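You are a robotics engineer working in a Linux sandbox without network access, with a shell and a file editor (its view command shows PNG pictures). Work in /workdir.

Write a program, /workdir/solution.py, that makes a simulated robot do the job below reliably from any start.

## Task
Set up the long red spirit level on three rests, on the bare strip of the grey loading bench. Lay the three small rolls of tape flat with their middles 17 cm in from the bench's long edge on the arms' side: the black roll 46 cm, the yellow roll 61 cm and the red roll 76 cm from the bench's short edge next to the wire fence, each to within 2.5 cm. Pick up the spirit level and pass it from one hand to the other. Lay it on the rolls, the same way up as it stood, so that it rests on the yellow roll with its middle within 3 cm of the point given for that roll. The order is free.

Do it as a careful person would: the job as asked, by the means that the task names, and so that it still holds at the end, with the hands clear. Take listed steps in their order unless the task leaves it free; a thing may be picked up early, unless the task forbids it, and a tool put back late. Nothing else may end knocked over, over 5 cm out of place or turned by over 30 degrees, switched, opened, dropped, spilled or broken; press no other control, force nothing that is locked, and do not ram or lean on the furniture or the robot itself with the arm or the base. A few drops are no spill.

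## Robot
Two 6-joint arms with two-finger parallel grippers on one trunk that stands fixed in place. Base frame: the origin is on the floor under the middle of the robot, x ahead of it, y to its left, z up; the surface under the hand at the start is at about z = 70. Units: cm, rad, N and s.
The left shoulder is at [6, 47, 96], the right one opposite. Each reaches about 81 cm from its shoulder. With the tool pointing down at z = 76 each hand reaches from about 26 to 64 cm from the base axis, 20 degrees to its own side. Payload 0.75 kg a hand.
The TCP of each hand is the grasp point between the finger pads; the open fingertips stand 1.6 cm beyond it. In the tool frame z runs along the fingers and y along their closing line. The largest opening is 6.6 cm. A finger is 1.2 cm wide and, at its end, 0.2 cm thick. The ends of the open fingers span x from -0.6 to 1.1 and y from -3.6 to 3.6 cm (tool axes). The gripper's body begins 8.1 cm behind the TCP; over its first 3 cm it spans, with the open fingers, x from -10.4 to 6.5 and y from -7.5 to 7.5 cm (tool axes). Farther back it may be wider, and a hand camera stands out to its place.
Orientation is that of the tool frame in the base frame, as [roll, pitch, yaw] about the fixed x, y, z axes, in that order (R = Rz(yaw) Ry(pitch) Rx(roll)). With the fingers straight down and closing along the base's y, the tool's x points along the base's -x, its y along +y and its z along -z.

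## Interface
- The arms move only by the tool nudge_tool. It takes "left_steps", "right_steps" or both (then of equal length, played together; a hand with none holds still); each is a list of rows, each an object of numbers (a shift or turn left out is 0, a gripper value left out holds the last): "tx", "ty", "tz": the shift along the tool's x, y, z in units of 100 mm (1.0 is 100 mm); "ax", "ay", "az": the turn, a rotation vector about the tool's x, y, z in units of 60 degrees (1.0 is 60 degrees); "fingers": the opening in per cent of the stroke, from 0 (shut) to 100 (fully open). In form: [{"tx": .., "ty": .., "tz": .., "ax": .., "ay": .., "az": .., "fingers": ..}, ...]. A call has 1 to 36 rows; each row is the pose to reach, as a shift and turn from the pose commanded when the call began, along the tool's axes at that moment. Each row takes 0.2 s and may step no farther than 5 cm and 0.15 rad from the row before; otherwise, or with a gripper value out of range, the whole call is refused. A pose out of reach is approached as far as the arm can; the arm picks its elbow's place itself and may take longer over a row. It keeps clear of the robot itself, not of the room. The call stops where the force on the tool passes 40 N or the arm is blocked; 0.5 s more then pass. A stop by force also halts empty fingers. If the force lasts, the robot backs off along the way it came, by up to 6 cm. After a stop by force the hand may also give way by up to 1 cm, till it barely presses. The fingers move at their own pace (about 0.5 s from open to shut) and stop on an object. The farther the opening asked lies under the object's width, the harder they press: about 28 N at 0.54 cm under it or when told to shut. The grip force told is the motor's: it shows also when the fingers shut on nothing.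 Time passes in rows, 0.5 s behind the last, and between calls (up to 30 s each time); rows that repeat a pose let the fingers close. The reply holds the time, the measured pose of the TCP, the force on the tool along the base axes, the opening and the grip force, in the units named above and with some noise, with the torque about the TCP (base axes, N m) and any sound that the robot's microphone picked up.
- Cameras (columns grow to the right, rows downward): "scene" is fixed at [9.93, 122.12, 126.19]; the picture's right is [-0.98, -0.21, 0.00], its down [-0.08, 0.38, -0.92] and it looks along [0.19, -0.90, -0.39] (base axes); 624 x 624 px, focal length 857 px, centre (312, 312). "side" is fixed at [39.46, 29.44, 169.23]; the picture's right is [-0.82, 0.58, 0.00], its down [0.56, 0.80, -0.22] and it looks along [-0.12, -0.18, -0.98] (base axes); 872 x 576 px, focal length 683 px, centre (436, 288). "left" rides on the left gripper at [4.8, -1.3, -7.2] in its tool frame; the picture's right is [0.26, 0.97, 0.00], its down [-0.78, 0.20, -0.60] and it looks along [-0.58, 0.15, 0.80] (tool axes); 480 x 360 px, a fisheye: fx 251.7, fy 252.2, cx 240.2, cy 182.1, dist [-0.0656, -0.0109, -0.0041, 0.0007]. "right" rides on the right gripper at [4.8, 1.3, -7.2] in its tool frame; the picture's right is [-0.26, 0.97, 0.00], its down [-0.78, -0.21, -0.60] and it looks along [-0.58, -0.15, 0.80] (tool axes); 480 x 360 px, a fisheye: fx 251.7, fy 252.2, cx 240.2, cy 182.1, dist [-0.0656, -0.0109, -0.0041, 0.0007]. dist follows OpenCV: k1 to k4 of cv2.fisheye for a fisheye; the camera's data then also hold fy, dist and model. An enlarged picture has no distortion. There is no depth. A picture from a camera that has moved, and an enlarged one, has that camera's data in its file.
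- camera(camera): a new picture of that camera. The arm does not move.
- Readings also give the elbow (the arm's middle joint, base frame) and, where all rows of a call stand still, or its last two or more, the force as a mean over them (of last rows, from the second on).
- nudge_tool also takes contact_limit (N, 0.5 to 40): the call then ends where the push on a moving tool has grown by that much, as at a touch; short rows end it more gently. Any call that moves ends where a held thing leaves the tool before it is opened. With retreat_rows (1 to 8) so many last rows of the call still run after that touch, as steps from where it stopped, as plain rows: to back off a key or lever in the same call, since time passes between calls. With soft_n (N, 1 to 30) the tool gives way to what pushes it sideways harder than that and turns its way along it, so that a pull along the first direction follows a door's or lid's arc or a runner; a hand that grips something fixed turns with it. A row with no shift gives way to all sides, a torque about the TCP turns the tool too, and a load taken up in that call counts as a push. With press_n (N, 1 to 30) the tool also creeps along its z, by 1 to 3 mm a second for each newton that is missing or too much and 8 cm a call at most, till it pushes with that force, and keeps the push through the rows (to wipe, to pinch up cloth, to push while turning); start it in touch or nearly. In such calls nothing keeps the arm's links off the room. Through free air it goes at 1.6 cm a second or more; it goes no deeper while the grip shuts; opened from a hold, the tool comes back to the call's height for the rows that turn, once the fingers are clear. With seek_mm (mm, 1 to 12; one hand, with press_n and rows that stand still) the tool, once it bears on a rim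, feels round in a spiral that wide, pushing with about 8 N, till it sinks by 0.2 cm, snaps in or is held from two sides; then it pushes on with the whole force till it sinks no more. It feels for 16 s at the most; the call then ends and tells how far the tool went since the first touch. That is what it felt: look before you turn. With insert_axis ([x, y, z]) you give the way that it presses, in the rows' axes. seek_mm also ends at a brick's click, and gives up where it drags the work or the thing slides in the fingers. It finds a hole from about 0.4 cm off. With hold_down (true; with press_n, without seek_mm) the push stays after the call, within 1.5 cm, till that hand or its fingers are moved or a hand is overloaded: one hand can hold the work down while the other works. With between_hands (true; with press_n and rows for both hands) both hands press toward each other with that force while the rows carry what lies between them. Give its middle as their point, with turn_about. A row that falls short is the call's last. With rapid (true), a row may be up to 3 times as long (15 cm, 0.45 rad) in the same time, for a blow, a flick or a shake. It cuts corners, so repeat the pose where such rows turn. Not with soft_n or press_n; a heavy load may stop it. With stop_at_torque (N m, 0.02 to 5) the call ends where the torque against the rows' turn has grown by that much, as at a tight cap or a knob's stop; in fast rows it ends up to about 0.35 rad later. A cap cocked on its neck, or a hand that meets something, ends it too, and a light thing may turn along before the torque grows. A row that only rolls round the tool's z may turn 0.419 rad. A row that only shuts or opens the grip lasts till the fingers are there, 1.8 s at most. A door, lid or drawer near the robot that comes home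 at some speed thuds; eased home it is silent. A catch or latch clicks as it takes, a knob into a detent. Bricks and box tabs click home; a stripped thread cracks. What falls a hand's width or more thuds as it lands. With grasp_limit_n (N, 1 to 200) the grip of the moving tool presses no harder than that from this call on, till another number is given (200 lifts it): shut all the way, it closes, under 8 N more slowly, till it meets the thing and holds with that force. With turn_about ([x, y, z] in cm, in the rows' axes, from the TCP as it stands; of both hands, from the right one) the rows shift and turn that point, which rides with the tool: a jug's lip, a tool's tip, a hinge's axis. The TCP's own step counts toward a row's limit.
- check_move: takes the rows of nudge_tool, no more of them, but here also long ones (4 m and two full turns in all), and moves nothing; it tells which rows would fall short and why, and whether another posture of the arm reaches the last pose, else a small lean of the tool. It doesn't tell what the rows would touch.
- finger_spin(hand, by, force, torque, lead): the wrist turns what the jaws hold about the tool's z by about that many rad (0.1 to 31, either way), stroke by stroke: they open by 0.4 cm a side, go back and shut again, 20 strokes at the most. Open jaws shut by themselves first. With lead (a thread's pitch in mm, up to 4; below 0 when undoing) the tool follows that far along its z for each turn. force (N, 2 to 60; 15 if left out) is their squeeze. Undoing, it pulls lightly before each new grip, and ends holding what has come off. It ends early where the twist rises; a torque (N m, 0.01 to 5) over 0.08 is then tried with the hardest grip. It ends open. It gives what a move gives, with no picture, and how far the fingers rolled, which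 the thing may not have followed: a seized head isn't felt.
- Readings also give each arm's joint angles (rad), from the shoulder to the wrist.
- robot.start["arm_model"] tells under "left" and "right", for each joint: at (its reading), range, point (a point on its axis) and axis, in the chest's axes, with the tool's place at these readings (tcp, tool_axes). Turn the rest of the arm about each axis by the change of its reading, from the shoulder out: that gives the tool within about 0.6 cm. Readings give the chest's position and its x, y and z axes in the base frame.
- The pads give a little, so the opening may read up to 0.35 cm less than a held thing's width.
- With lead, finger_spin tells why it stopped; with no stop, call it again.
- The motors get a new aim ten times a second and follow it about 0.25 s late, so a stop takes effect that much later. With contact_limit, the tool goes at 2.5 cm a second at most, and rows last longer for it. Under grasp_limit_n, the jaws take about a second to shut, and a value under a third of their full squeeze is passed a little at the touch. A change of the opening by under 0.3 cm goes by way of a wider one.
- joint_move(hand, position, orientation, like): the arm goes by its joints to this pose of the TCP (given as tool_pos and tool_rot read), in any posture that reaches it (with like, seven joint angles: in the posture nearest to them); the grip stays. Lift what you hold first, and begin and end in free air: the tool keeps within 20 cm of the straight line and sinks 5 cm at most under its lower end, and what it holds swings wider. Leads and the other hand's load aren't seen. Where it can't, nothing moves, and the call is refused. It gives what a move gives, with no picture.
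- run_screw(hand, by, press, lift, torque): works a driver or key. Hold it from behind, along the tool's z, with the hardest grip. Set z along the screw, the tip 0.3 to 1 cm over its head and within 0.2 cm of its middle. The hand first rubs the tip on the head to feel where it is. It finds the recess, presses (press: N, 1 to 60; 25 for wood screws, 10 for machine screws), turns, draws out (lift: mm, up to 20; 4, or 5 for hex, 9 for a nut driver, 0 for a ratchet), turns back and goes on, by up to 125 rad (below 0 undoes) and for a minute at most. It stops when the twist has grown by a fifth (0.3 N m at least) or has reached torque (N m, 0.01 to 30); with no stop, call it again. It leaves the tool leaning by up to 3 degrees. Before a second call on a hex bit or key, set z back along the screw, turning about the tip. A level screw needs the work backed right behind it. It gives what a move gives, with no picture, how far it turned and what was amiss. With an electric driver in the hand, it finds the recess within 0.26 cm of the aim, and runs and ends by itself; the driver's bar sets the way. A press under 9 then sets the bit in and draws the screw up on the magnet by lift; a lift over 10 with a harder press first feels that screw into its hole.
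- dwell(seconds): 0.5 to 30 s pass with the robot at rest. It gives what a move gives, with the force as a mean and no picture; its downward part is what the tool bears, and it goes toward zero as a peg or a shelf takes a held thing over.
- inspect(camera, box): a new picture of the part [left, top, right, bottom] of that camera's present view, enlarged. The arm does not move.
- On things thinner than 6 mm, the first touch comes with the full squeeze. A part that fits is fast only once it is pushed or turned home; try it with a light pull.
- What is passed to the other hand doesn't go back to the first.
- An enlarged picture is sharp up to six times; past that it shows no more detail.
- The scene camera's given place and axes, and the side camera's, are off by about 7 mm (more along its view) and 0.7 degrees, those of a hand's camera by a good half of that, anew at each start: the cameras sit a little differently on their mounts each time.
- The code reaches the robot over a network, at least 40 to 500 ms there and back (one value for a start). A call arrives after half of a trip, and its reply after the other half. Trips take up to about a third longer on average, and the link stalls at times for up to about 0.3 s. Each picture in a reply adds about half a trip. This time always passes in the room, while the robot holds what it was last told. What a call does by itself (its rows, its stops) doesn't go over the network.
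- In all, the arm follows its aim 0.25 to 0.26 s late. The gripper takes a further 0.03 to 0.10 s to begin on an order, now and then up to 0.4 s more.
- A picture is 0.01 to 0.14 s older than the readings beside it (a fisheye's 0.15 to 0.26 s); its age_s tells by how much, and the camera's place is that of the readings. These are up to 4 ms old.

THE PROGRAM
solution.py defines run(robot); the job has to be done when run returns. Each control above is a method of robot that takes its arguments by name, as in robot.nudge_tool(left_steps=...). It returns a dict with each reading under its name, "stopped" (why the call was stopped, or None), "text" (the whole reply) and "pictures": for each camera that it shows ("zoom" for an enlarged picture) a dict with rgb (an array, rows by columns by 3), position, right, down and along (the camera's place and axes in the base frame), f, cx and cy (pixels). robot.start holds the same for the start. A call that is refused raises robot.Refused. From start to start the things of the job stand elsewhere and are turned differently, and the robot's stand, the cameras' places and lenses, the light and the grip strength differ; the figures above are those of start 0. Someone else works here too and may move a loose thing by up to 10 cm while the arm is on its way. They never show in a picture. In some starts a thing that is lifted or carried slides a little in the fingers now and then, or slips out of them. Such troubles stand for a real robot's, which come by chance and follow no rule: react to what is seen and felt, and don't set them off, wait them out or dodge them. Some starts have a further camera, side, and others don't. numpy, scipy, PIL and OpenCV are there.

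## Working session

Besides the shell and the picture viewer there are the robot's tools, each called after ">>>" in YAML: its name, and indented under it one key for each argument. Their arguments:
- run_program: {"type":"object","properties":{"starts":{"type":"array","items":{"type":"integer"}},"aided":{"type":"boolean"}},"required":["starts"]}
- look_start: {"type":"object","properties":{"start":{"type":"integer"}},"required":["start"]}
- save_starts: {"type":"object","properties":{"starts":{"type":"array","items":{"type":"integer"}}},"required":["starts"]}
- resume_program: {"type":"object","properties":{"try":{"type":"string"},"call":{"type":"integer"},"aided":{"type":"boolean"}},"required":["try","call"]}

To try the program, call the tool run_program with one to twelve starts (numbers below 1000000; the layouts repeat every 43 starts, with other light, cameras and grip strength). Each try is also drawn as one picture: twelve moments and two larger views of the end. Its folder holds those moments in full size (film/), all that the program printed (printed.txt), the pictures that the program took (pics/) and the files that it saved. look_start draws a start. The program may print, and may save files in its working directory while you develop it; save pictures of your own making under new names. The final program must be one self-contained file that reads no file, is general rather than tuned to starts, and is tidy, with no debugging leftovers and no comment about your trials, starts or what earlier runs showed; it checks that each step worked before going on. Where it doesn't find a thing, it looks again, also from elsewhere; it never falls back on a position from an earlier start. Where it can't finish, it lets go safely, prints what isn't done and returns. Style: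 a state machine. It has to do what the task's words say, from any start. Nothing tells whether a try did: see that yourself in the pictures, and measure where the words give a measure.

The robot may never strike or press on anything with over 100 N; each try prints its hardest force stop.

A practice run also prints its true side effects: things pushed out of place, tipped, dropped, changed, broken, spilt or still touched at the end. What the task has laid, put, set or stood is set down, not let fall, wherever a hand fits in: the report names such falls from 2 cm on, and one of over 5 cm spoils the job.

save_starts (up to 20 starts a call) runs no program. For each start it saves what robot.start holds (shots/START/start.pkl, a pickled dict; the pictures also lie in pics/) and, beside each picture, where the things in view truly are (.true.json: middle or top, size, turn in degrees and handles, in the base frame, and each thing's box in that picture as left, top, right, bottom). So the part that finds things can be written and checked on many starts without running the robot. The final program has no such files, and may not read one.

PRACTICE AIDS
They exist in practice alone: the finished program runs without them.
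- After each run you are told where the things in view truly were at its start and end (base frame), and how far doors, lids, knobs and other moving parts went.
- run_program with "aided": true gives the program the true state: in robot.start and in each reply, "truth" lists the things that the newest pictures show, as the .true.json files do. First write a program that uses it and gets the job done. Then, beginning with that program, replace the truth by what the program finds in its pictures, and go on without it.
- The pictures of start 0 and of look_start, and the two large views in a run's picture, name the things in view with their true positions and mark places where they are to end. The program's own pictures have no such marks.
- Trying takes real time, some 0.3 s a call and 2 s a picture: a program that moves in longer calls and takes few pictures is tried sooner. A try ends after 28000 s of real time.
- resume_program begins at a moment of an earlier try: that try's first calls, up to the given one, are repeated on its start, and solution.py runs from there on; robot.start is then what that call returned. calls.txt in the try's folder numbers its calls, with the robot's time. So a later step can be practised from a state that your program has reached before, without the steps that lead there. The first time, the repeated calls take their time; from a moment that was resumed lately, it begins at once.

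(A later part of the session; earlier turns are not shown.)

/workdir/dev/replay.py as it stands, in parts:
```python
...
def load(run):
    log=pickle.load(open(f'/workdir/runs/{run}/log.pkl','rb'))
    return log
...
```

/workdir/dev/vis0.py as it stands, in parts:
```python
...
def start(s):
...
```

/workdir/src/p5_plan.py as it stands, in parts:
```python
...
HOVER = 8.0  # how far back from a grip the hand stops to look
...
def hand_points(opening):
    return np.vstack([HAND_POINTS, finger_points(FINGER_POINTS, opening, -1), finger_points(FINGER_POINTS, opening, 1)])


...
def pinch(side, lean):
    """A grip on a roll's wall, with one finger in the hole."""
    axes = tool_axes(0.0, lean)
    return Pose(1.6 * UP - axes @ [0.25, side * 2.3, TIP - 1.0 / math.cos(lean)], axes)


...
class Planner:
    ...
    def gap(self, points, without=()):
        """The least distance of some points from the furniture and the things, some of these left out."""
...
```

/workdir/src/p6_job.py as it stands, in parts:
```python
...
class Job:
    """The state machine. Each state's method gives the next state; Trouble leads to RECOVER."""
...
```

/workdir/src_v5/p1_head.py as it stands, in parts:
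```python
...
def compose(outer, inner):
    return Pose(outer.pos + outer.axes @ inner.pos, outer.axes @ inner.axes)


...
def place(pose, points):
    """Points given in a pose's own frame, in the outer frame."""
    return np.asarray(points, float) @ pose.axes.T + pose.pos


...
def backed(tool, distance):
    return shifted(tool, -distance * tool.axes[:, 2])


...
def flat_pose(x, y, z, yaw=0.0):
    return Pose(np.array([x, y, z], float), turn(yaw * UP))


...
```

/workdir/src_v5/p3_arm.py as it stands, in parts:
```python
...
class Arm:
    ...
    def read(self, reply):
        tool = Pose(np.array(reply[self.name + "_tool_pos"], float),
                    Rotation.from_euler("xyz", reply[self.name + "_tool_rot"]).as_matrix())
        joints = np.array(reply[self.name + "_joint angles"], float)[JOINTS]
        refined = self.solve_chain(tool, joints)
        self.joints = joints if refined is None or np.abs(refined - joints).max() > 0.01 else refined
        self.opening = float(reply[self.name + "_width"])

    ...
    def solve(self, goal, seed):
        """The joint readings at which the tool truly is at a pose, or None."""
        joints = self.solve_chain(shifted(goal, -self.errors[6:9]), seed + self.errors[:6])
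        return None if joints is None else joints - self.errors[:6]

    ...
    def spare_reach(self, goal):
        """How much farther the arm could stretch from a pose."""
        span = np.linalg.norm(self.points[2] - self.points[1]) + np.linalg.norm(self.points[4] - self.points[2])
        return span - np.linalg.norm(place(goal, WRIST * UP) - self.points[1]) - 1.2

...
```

>>> run_program:
  starts: [1001,2005,3010,4022,5033,6047,7051,8064,9077,10088,11093,12109]

```text
start 1001: the program ran to its end; ended at 246 s after 126 calls; force stops 0; side effects: none; picture: runs/024_start1001/film.png
truly, at the start (base frame, cm): insulating tape middle [55.5, 23.0, 70.9], turned 12.0 degrees; loading bench bare strip top [49.5, -5.0, 70.0], turned 90.0 degrees; insulating tape middle [46.0, -38.3, 70.9], turned -130.0 degrees; insulating tape middle [47.9, -16.0, 70.9], turned 15.0 degrees; spirit level middle [40.1, -7.0, 72.6], turned 90.0 degrees; battery cell middle [78.3, -36.2, 84.7], turned 90.0 degrees; battery cell middle [78.3, -23.6, 84.7], turned 90.0 degrees; battery cell middle [78.3, -48.6, 84.7], turned 90.0 degrees
truly, at the end (base frame, cm): insulating tape middle [52.2, 9.7, 70.9], turned 12.0 degrees; loading bench bare strip top [49.5, -5.0, 70.0], turned 90.0 degrees; insulating tape middle [52.3, -20.0, 70.9], turned -106.0 degrees; insulating tape middle [52.4, -4.8, 70.9], turned 1.0 degrees; spirit level middle [52.8, -4.9, 74.5], turned 90.0 degrees; microfibre cloth middle [49.8, 41.8, 70.3], its own corners [[40.5, 51.6, 70.3], [39.9, 33.0, 70.3], [58.5, 32.3, 70.3], [59.1, 50.9, 70.3]], 100% lying open
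Done: the level rests on the three rolls.

start 2005: the program ran to its end; ended at 268 s after 150 calls; force stops 0; side effects: none; picture: runs/024_start2005/film.png
truly, at the start (base frame, cm): insulating tape middle [34.9, 28.9, 70.9], turned 95.0 degrees; loading bench bare strip top [39.5, 5.0, 70.0], turned 90.0 degrees; insulating tape middle [35.0, -14.9, 70.9], turned 108.0 degrees; insulating tape middle [36.6, -1.4, 70.9], turned 167.0 degrees; spirit level middle [27.8, 9.0, 72.6], turned 90.0 degrees; battery cell middle [68.3, 36.2, 84.7], turned 90.0 degrees; battery cell middle [68.2, 23.7, 84.7], turned 90.0 degrees; battery cell middle [68.3, -13.6, 84.7], turned 90.0 degrees; battery cell middle [68.3, -1.2, 84.7], turned 90.0 degrees; battery cell middle [68.3, 48.6, 84.7], turned 90.0 degrees; battery cell middle [68.3, -26.2, 84.7], turned 90.0 degrees; battery cell middle [68.2, 11.3, 84.7], turned 90.0 degrees; microfibre cloth middle [39.8, 51.8, 70.3], its own corners [[30.5, 61.6, 70.3], [29.9, 43.0, 70.3], [48.5, 42.3, 70.3], [49.1, 60.9, 70.3]], 100% lying open; battery cell middle [68.3, -38.6, 84.7], turned 90.0 degrees
truly, at the end (base frame, cm): insulating tape middle [42.5, 19.9, 70.9], turned 94.0 degrees; loading bench bare strip top [39.5, 5.0, 70.0], turned 90.0 degrees; insulating tape middle [42.3, -9.5, 70.9], turned 103.0 degrees; insulating tape middle [42.5, 4.9, 70.9], turned -152.0 degrees; spirit level middle [42.6, 4.6, 74.5], turned 90.0 degrees; microfibre cloth middle [39.8, 51.8, 70.3], its own corners [[30.5, 61.6, 70.3], [29.9, 43.0, 70.3], [48.5, 42.3, 70.3], [49.1, 60.9, 70.3]], 100% lying open; battery cell middle [68.3, -38.6, 84.7], turned 90.0 degrees; battery cell middle [68.3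, 36.2, 84.7], turned 90.0 degrees; battery cell middle [68.3, 48.6, 84.7], turned 90.0 degrees; battery cell middle [68.3, -26.2, 84.7], turned 90.0 degrees; battery cell middle [68.2, 23.7, 84.7], turned 90.0 degrees
PICK: the left hand doesn't hold the thing: its fingers are 0.0 cm apart
Done: the level rests on the three rolls.

start 3010: the program ran to its end; ended at 232 s after 129 calls; force stops 0; side effects: none; picture: runs/024_start3010/film.png
truly, at the start (base frame, cm): insulating tape middle [35.0, 41.7, 70.9], turned -38.0 degrees; loading bench bare strip top [44.5, 5.0, 70.0], turned 90.0 degrees; insulating tape middle [49.1, -17.2, 70.9], turned -33.0 degrees; insulating tape middle [48.7, 3.3, 70.9], turned -11.0 degrees; spirit level middle [39.6, -2.3, 72.6], turned 90.0 degrees; battery cell middle [73.2, 23.7, 84.7], turned 90.0 degrees; battery cell middle [73.3, 36.2, 84.7], turned 90.0 degrees; battery cell middle [73.2, 11.3, 84.7], turned 90.0 degrees; microfibre cloth middle [44.8, 51.8, 70.4], its own corners [[35.5, 61.5, 70.3], [35.7, 43.6, 73.0], [53.5, 42.3, 70.3], [54.1, 60.8, 70.3]], 100% lying open; battery cell middle [73.3, 48.6, 84.7], turned 90.0 degrees; battery cell middle [73.3, -13.6, 84.7], turned 90.0 degrees
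truly, at the end (base frame, cm): insulating tape middle [47.3, 20.0, 70.9], turned -51.0 degrees; loading bench bare strip top [44.5, 5.0, 70.0], turned 90.0 degrees; insulating tape middle [47.2, -9.8, 70.9], turned -39.0 degrees; insulating tape middle [47.5, 4.8, 70.9], turned -32.0 degrees; spirit level middle [47.5, 5.1, 74.5], turned 90.0 degrees; microfibre cloth middle [44.7, 51.7, 70.3], its own corners [[35.5, 61.5, 70.3], [34.9, 43.0, 70.3], [53.5, 42.3, 70.3], [54.1, 60.8, 70.3]], 100% lying open
Done: the level rests on the three rolls.

start 4022: the program ran to its end; ended at 224 s after 127 calls; force stops 0; side effects: none; picture: runs/024_start4022/film.png
truly, at the start (base frame, cm): insulating tape middle [51.8, 20.9, 70.9], turned 72.0 degrees; loading bench bare strip top [44.5, 5.0, 70.0], turned 90.0 degrees; insulating tape middle [43.4, -25.7, 70.9], turned -14.0 degrees; insulating tape middle [43.3, -11.9, 70.9], turned 35.0 degrees; spirit level middle [35.8, 7.5, 72.6], turned 90.0 degrees; battery cell middle [73.3, -13.6, 84.7], turned 90.0 degrees; battery cell middle [73.2, 11.3, 84.7], turned 90.0 degrees; battery cell middle [73.3, -1.2, 84.7], turned 90.0 degrees; battery cell middle [73.2, 23.7, 84.7], turned 90.0 degrees; battery cell middle [73.3, -26.2, 84.7], turned 90.0 degrees; battery cell middle [73.3, 36.2, 84.7], turned 90.0 degrees; microfibre cloth middle [44.8, 51.8, 70.3], its own corners [[35.5, 61.6, 70.3], [34.9, 43.0, 70.3], [53.5, 42.3, 70.3], [54.1, 60.9, 70.3]], 100% lying open; battery cell middle [73.3, -38.6, 84.7], turned 90.0 degrees
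truly, at the end (base frame, cm): insulating tape middle [47.2, 20.0, 70.9], turned 65.0 degrees; loading bench bare strip top [44.5, 5.0, 70.0], turned 90.0 degrees; insulating tape middle [47.3, -9.7, 70.9], turned 10.0 degrees; insulating tape middle [47.3, 5.2, 70.9], turned 5.0 degrees; spirit level middle [47.5, 4.5, 74.5], turned 91.0 degrees; microfibre cloth middle [44.8, 51.8, 70.3], its own corners [[35.5, 61.6, 70.3], [34.9, 43.0, 70.3], [53.5, 42.3, 70.3], [54.1, 60.9, 70.3]], 100% lying open; battery cell middle [73.3, -38.6, 84.7], turned 90.0 degrees; battery cell middle [73.3, 36.2, 84.7], turned 90.0 degrees
Done: the level rests on the three rolls.

start 5033: the program ran to its end; ended at 227 s after 132 calls; force stops 0; side effects: none; picture: runs/024_start5033/film.png
truly, at the start (base frame, cm): insulating tape middle [47.8, 20.8, 70.9], turned -38.0 degrees; loading bench bare strip top [49.5, 0.0, 70.0], turned 90.0 degrees; insulating tape middle [56.4, -32.3, 70.9], turned 12.0 degrees; insulating tape middle [48.2, -2.7, 70.9], turned -48.0 degrees; spirit level middle [36.5, -3.6, 72.6], turned 90.0 degrees; battery cell middle [78.2, 6.3, 84.7], turned 90.0 degrees; battery cell middle [78.2, 18.7, 84.7], turned 90.0 degrees; battery cell middle [78.3, -6.2, 84.7], turned 90.0 degrees; battery cell middle [78.3, 31.2, 84.7], turned 90.0 degrees
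truly, at the end (base frame, cm): insulating tape middle [52.3, 14.6, 70.9], turned -27.0 degrees; loading bench bare strip top [49.5, 0.0, 70.0], turned 90.0 degrees; insulating tape middle [52.3, -14.8, 70.9], turned 46.0 degrees; insulating tape middle [52.2, 0.0, 70.9], turned -63.0 degrees; spirit level middle [52.2, -0.2, 74.5], turned 90.0 degrees; microfibre cloth middle [49.8, 46.8, 70.3], its own corners [[40.5, 56.6, 70.3], [39.9, 38.0, 70.3], [58.5, 37.3, 70.3], [59.1, 55.9, 70.3]], 100% lying open
Done: the level rests on the three rolls.

start 6047: the program ran to its end; ended at 247 s after 126 calls; force stops 0; side effects: none; picture: runs/024_start6047/film.png
truly, at the start (base frame, cm): insulating tape middle [34.9, 28.9, 70.9], turned 95.0 degrees; loading bench bare strip top [39.5, 5.0, 70.0], turned 90.0 degrees; insulating tape middle [35.0, -14.9, 70.9], turned 108.0 degrees; insulating tape middle [36.6, -1.4, 70.9], turned 167.0 degrees; spirit level middle [27.8, 9.0, 72.6], turned 90.0 degrees; battery cell middle [68.2, 23.7, 84.7], turned 90.0 degrees; battery cell middle [68.2, 11.3, 84.7], turned 90.0 degrees; battery cell middle [68.3, 36.2, 84.7], turned 90.0 degrees; battery cell middle [68.3, -1.2, 84.7], turned 90.0 degrees; microfibre cloth middle [39.8, 51.8, 70.3], its own corners [[30.5, 61.6, 70.3], [29.9, 43.0, 70.3], [48.5, 42.3, 70.3], [49.1, 60.9, 70.3]], 100% lying open; battery cell middle [68.3, 48.6, 84.7], turned 90.0 degrees; battery cell middle [68.3, -13.6, 84.7], turned 90.0 degrees
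truly, at the end (base frame, cm): insulating tape middle [42.0, 20.0, 70.9], turned 93.0 degrees; loading bench bare strip top [39.5, 5.0, 70.0], turned 90.0 degrees; insulating tape middle [42.1, -9.7, 70.9], turned 105.0 degrees; insulating tape middle [42.1, 4.9, 70.9], turned 163.0 degrees; spirit level middle [42.3, 5.0, 74.5], turned 90.0 degrees; microfibre cloth middle [39.8, 51.8, 70.3], its own corners [[30.5, 61.6, 70.3], [29.9, 43.0, 70.3], [48.5, 42.3, 70.3], [49.1, 60.9, 70.3]], 100% lying open; battery cell middle [68.3, -38.6, 84.7], turned 90.0 degrees; battery cell middle [68.3, 36.2, 84.7], turned 90.0 degrees; battery cell middle [68.3, 48.6, 84.7], turned 90.0 degrees; battery cell middle [68.3, -26.2, 84.7], turned 90.0 degrees; battery cell middle [68.2, 23.7, 84.7], turned 90.0 degrees
Done: the level rests on the three rolls.

start 7051: the program ran to its end; ended at 410 s after 209 calls; force stops 0; side effects: none; picture: runs/024_start7051/film.png
truly, at the start (base frame, cm): insulating tape middle [52.9, 34.6, 70.9], turned 63.0 degrees; loading bench bare strip top [44.5, 0.0, 70.0], turned 90.0 degrees; insulating tape middle [50.5, -28.3, 70.9], turned 53.0 degrees; insulating tape middle [49.7, -5.8, 70.9], turned 142.0 degrees; spirit level middle [33.1, 3.5, 72.6], turned 90.0 degrees; battery cell middle [73.3, -18.6, 84.7], turned 90.0 degrees; battery cell middle [73.3, -6.2, 84.7], turned 90.0 degrees; battery cell middle [73.2, 18.7, 84.7], turned 90.0 degrees; battery cell middle [73.3, -31.2, 84.7], turned 90.0 degrees; microfibre cloth middle [44.8, 46.8, 70.3], its own corners [[35.5, 56.5, 70.3], [34.9, 38.0, 70.3], [53.0, 38.0, 72.2], [54.1, 55.8, 70.3]], 100% lying open; battery cell middle [73.3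, 31.2, 84.7], turned 90.0 degrees; battery cell middle [73.2, 6.3, 84.7], turned 90.0 degrees
truly, at the end (base frame, cm): insulating tape middle [47.3, 14.9, 70.9], turned 47.0 degrees; loading bench bare strip top [44.5, 0.0, 70.0], turned 90.0 degrees; insulating tape middle [47.2, -14.7, 70.9], turned 69.0 degrees; insulating tape middle [47.4, -0.3, 70.9], turned 121.0 degrees; spirit level middle [47.4, 0.4, 74.5], turned 90.0 degrees; microfibre cloth middle [44.8, 46.7, 70.3], its own corners [[35.5, 56.5, 70.3], [34.9, 38.0, 70.3], [53.5, 37.3, 70.3], [54.1, 55.8, 70.3]], 100% lying open; battery cell middle [73.3, -43.6, 84.7], turned 90.0 degrees; battery cell middle [73.3, 43.6, 84.7], turned 90.0 degrees
Done: the level rests on the three rolls.

start 8064: the program ran to its end; ended at 226 s after 126 calls; force stops 0; side effects: none; picture: runs/024_start8064/film.png
truly, at the start (base frame, cm): insulating tape middle [51.8, 20.9, 70.9], turned 72.0 degrees; loading bench bare strip top [44.5, 5.0, 70.0], turned 90.0 degrees; insulating tape middle [43.4, -25.7, 70.9], turned -14.0 degrees; insulating tape middle [43.3, -11.9, 70.9], turned 35.0 degrees; spirit level middle [35.8, 7.5, 72.6], turned 90.0 degrees; battery cell middle [73.2, 11.3, 84.7], turned 90.0 degrees; battery cell middle [73.2, 23.8, 84.7], turned 90.0 degrees; battery cell middle [73.3, -1.2, 84.7], turned 90.0 degrees; battery cell middle [73.3, 36.2, 84.7], turned 90.0 degrees; battery cell middle [73.3, -13.6, 84.7], turned 90.0 degrees
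truly, at the end (base frame, cm): insulating tape middle [47.3, 20.0, 70.9], turned 66.0 degrees; loading bench bare strip top [44.5, 5.0, 70.0], turned 90.0 degrees; insulating tape middle [47.3, -9.5, 70.9], turned 12.0 degrees; insulating tape middle [47.2, 5.4, 70.9], turned 6.0 degrees; spirit level middle [47.4, 5.0, 74.5], turned 90.0 degrees; microfibre cloth middle [44.7, 51.8, 70.3], its own corners [[35.5, 61.6, 70.3], [34.9, 43.0, 70.3], [53.5, 42.4, 70.3], [54.1, 60.9, 70.3]], 100% lying open; battery cell middle [73.3, -38.5, 84.7], turned 90.0 degrees; battery cell middle [73.3, 36.2, 84.7], turned 90.0 degrees; battery cell middle [73.3, 48.6, 84.7], turned 90.0 degrees
Done: the level rests on the three rolls.

start 9077: the program ran to its end; ended at 230 s after 129 calls; force stops 0; side effects: none; picture: runs/024_start9077/film.png
truly, at the start (base frame, cm): insulating tape middle [51.4, 42.5, 70.9], turned 134.0 degrees; loading bench bare strip top [44.5, 5.0, 70.0], turned 90.0 degrees; insulating tape middle [48.0, -12.5, 70.9], turned 148.0 degrees; insulating tape middle [42.1, 0.3, 70.9], turned 177.0 degrees; spirit level middle [35.1, -4.6, 72.6], turned 90.0 degrees; battery cell middle [73.3, -13.6, 84.7], turned 90.0 degrees; battery cell middle [73.3, -26.1, 84.7], turned 90.0 degrees; battery cell middle [73.2, 23.8, 84.7], turned 90.0 degrees; battery cell middle [73.3, -1.2, 84.7], turned 90.0 degrees; battery cell middle [73.2, 11.3, 84.7], turned 90.0 degrees; microfibre cloth middle [44.8, 51.8, 70.5], its own corners [[35.5, 61.5, 70.3], [35.0, 42.9, 70.3], [53.0, 42.6, 72.6], [54.1, 60.8, 70.3]], 100% lying open; battery cell middle [73.3, 36.2, 84.7], turned 90.0 degrees; battery cell middle [73.3,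 -38.5, 84.7], turned 90.0 degrees
truly, at the end (base frame, cm): insulating tape middle [47.3, 19.8, 70.9], turned 127.0 degrees; loading bench bare strip top [44.5, 5.0, 70.0], turned 90.0 degrees; insulating tape middle [47.2, -9.8, 70.9], turned 151.0 degrees; insulating tape middle [47.5, 4.9, 70.9], turned -169.0 degrees; spirit level middle [47.3, 4.8, 74.5], turned 90.0 degrees; microfibre cloth middle [44.8, 51.7, 70.3], its own corners [[35.5, 61.5, 70.3], [35.0, 43.0, 70.3], [53.5, 42.4, 70.3], [54.1, 60.8, 70.3]], 100% lying open; battery cell middle [73.3, -38.5, 84.7], turned 90.0 degrees
Done: the level rests on the three rolls.

start 10088: the program ran to its end; ended at 241 s after 132 calls; force stops 0; side effects: none; picture: runs/024_start10088/film.png
truly, at the start (base frame, cm): insulating tape middle [46.5, 13.0, 70.9], turned -56.0 degrees; loading bench bare strip top [49.5, 0.0, 70.0], turned 90.0 degrees; insulating tape middle [49.6, -22.7, 70.9], turned 135.0 degrees; insulating tape middle [53.7, -6.0, 70.9], turned 21.0 degrees; spirit level middle [39.1, 4.6, 72.6], turned 90.0 degrees
truly, at the end (base frame, cm): insulating tape middle [52.2, 14.7, 70.9], turned -45.0 degrees; loading bench bare strip top [49.5, 0.0, 70.0], turned 90.0 degrees; insulating tape middle [52.1, -14.5, 70.9], turned 152.0 degrees; insulating tape middle [52.3, 0.4, 70.9], turned 28.0 degrees; spirit level middle [52.7, 0.5, 74.5], turned 90.0 degrees; microfibre cloth middle [49.8, 46.8, 70.3], its own corners [[40.5, 56.6, 70.3], [39.9, 38.0, 70.3], [58.5, 37.3, 70.3], [59.1, 55.9, 70.3]], 100% lying open
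Done: the level rests on the three rolls.

start 11093: the program ran to its end; ended at 229 s after 128 calls; force stops 0; side effects: none; picture: runs/024_start11093/film.png
truly, at the start (base frame, cm): insulating tape middle [52.9, 34.6, 70.9], turned 63.0 degrees; loading bench bare strip top [44.5, 0.0, 70.0], turned 90.0 degrees; insulating tape middle [50.5, -28.3, 70.9], turned 53.0 degrees; insulating tape middle [49.7, -5.8, 70.9], turned 142.0 degrees; spirit level middle [33.1, 3.5, 72.6], turned 90.0 degrees; battery cell middle [73.3, -18.6, 84.7], turned 90.0 degrees; battery cell middle [73.3, -31.2, 84.7], turned 90.0 degrees; battery cell middle [73.3, -6.2, 84.7], turned 90.0 degrees; battery cell middle [73.3, -43.6, 84.7], turned 90.0 degrees; battery cell middle [73.2, 6.3, 84.7], turned 90.0 degrees; battery cell middle [73.2, 18.7, 84.7], turned 90.0 degrees
truly, at the end (base frame, cm): insulating tape middle [47.4, 14.6, 70.9], turned 48.0 degrees; loading bench bare strip top [44.5, 0.0, 70.0], turned 90.0 degrees; insulating tape middle [47.2, -14.9, 70.9], turned 73.0 degrees; insulating tape middle [47.3, 0.0, 70.9], turned 147.0 degrees; spirit level middle [47.5, 0.2, 74.5], turned 90.0 degrees; microfibre cloth middle [44.8, 46.7, 70.3], its own corners [[35.5, 56.5, 70.3], [34.9, 38.0, 70.3], [53.5, 37.3, 70.4], [54.1, 55.8, 70.3]], 100% lying open; battery cell middle [73.3, -43.6, 84.7], turned 90.0 degrees; battery cell middle [73.3, 43.6, 84.7], turned 90.0 degrees
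Done: the level rests on the three rolls.

start 12109: the program ran to its end; ended at 151 s after 82 calls; force stops 0; side effects: none; picture: runs/024_start12109/film.png
truly, at the start (base frame, cm): insulating tape middle [46.5, 13.0, 70.9], turned -56.0 degrees; loading bench bare strip top [49.5, 0.0, 70.0], turned 90.0 degrees; insulating tape middle [49.6, -22.7, 70.9], turned 135.0 degrees; insulating tape middle [53.7, -6.0, 70.9], turned 21.0 degrees; spirit level middle [39.1, 4.6, 72.6], turned 90.0 degrees; microfibre cloth middle [49.8, 46.8, 70.3], its own corners [[40.5, 56.6, 70.3], [39.9, 38.0, 70.3], [58.5, 37.3, 70.3], [59.1, 55.9, 70.3]], 100% lying open; battery cell middle [78.2, 18.7, 84.7], turned 90.0 degrees; battery cell middle [78.3, -18.6, 84.7], turned 90.0 degrees; battery cell middle [78.2, 6.3, 84.7], turned 90.0 degrees; battery cell middle [78.3, 31.2, 84.7], turned 90.0 degrees; battery cell middle [78.3, -6.2, 84.7], turned 90.0 degrees; battery cell middle [78.3, -31.2, 84.7], turned 90.0 degrees
truly, at the end (base frame, cm): insulating tape middle [52.2, 14.8, 70.9], turned -37.0 degrees; loading bench bare strip top [49.5, 0.0, 70.0], turned 90.0 degrees; insulating tape middle [52.5, -14.8, 70.9], turned 156.0 degrees; insulating tape middle [59.4, -2.3, 70.9], turned 22.0 degrees; spirit level middle [39.1, 4.6, 72.6], turned 90.0 degrees; microfibre cloth middle [49.8, 46.8, 70.3], its own corners [[40.5, 56.6, 70.3], [39.9, 38.0, 70.3], [58.5, 37.3, 70.3], [59.1, 55.9, 70.3]], 100% lying open
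PICK: the right hand doesn't hold the thing: its fingers are 0.0 cm apart
No hand can make the next move.
Not done: the yellow roll is not in its place; the level is not in its place; the level has not been passed
```

View /workdir/runs/024_start12109/film.png

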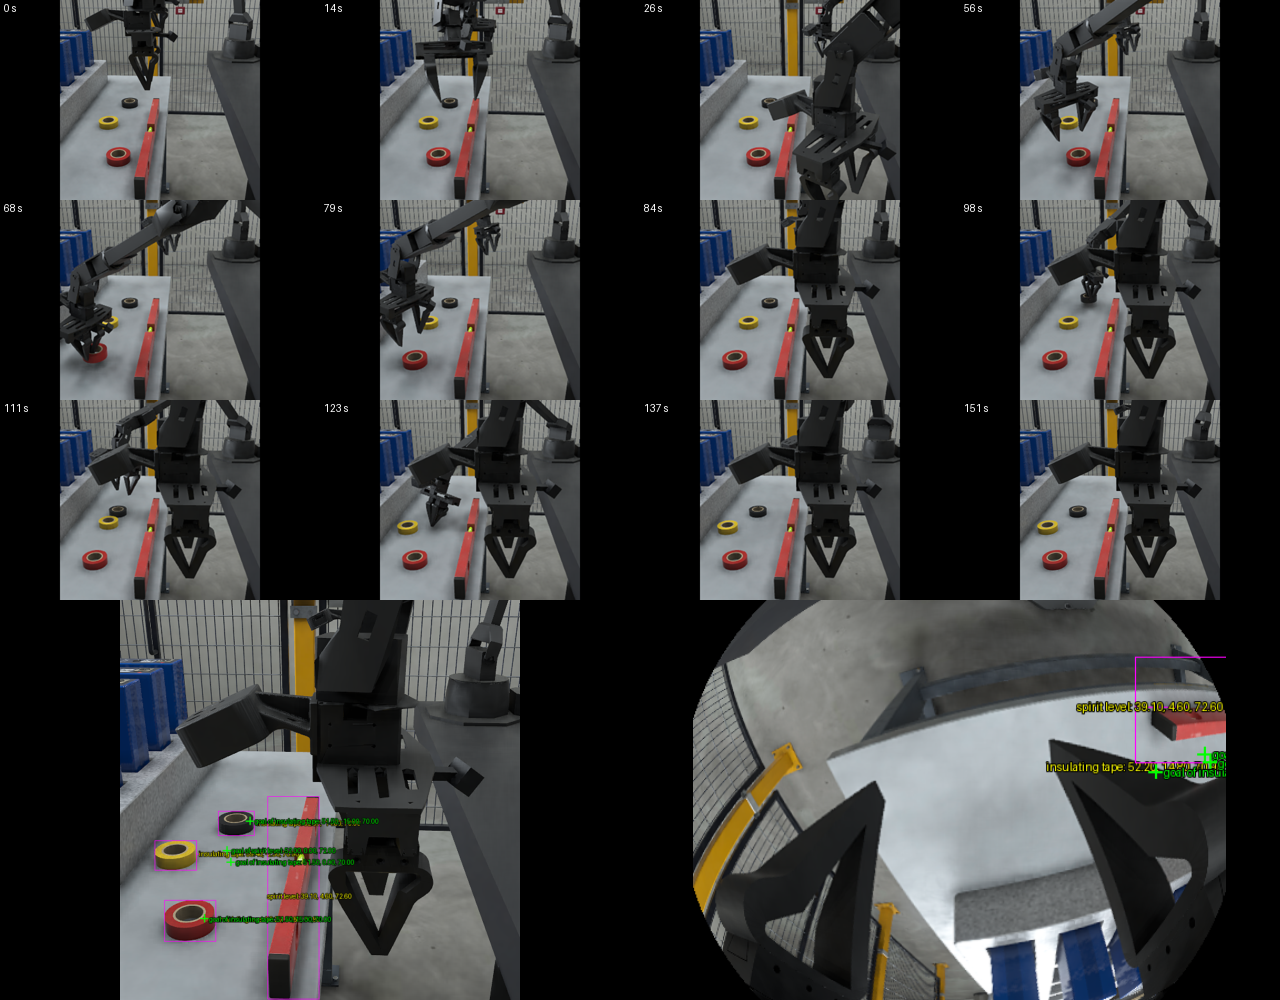

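```bash
cd /workdir && cat > /tmp/reach.py <<'E'
import sys,json,pickle,glob
exec(''.join(open(f).read() for f in sorted(glob.glob('src/p[1-6]_*.py'))))
np.set_printoptions(precision=2,suppress=True,linewidth=200)
class R: pass
r=R(); r.start=pickle.load(open('shots/0/start.pkl','rb'))
job=Job(r); sc=job.scene; sc.bench=flat_pose(35,-61,70); arm=job.body.left
print(arm.points,arm.limits.T,np.linalg.norm(arm.points[2]-arm.points[1]),np.linalg.norm(arm.points[4]-arm.points[2]))
for x in (57,58.5,60,61.5):
  for lean in (0.65,0.75,0.85,0.95):
    spot=np.array([x,0,70.]); outward=math.atan2(*(spot-arm.points[1])[1::-1]); out=[]
    for s,swing in ((1,0),(-1,0),(1,0.2),(1,-0.2)):
        t=compose(flat_pose(*spot,outward+swing),pinch(s,lean)); q=arm.solve(t,arm.zero); qh=arm.solve(backed(t,HOVER),arm.zero)
        out.append('sp%.1f gap%.1f q %s h %s'%(arm.spare_reach(t),job.planner.gap(place(t,hand_points(3.6))),None if q is None else q[2:5].round(2),None if qh is None else qh[4].round(2)))
    print(x,lean,*out[:3],sep=' | ')
E
python /tmp/reach.py
```

```text
[[  6.01  47.    91.21]
 [  6.01  47.    96.01]
 [ 17.55  40.9  123.67]
 [ 34.15  32.13 116.77]
 [ 42.45  27.75 113.32]
 [ 42.36  27.81 102.84]] [[-3.05 -1.82  0.03 -3.05 -1.83 -3.05]
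 [ 3.05  1.22  3.11  3.05  2.2   3.05]] 30.585244808567413 30.000916652662458
57 | 0.65 | sp1.5 gap6.3 q [ 0.8  -0.05  0.48] h 0.36 | sp1.5 gap3.2 q [0.8  0.05 0.48] h 0.36 | sp0.7 gap7.1 q None h 0.46
57 | 0.75 | sp2.8 gap6.9 q [ 0.93 -0.1   0.29] h 0.16 | sp2.8 gap3.8 q [0.93 0.1  0.29] h 0.16 | sp1.9 gap7.0 q None h 0.31
57 | 0.85 | sp3.8 gap7.0 q [ 1.01 -0.28  0.11] h -0.05 | sp3.8 gap3.9 q [1.01 0.28 0.11] h -0.05 | sp2.9 gap6.8 q [ 0.93 -0.91  0.28] h 0.25
57 | 0.95 | sp4.5 gap6.9 q [ 1.07  0.58 -0.06] h -0.23 | sp4.5 gap3.8 q [ 1.07 -0.58 -0.06] h -0.23 | sp3.6 gap6.6 q [ 0.99 -1.52  0.24] h 0.31
58.5 | 0.65 | sp0.4 gap4.9 q None h 0.4 | sp0.4 gap1.9 q None h 0.4 | sp-0.4 gap5.6 q None h 0.49
58.5 | 0.75 | sp1.7 gap5.5 q None h 0.2 | sp1.7 gap2.4 q None h 0.2 | sp0.8 gap5.5 q None h 0.33
58.5 | 0.85 | sp2.7 gap5.5 q [ 0.92 -0.19  0.17] h 0.03 | sp2.7 gap2.4 q [0.92 0.19 0.17] h -0.03 | sp1.8 gap5.3 q None h 0.25
58.5 | 0.95 | sp3.5 gap5.4 q [ 0.98 -1.67  0.03] h -0.19 | sp3.5 gap2.3 q [ 0.98 -1.45 -0.03] h -0.19 | sp2.5 gap5.1 q None h 0.3
60 | 0.65 | sp-0.7 gap3.5 q None h 0.44 | sp-0.7 gap0.6 q None h 0.44 | sp-1.5 gap4.1 q None h 0.53
60 | 0.75 | sp0.6 gap4.1 q None h 0.23 | sp0.6 gap1.1 q None h 0.23 | sp-0.3 gap3.9 q None h 0.36
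60 | 0.85 | sp1.6 gap4.0 q None h 0.05 | sp1.6 gap1.0 q None h 0.05 | sp0.7 gap3.8 q None h 0.26
60 | 0.95 | sp2.4 gap3.8 q None h -0.16 | sp2.4 gap0.8 q None h -0.16 | sp1.4 gap3.6 q None h 0.28
61.5 | 0.65 | sp-1.8 gap2.1 q None h 0.49 | sp-1.8 gap-0.5 q None h 0.49 | sp-2.6 gap2.5 q None h 0.58
61.5 | 0.75 | sp-0.5 gap2.6 q None h 0.28 | sp-0.5 gap-0.4 q None h 0.28 | sp-1.4 gap2.4 q None h 0.4
61.5 | 0.85 | sp0.5 gap2.5 q None h 0.08 | sp0.5 gap-0.5 q None h 0.08 | sp-0.4 gap2.3 q None h 0.28
61.5 | 0.95 | sp1.3 gap2.3 q None h -0.12 | sp1.3 gap-0.7 q None h -0.12 | sp0.3 gap2.1 q None h 0.27
```

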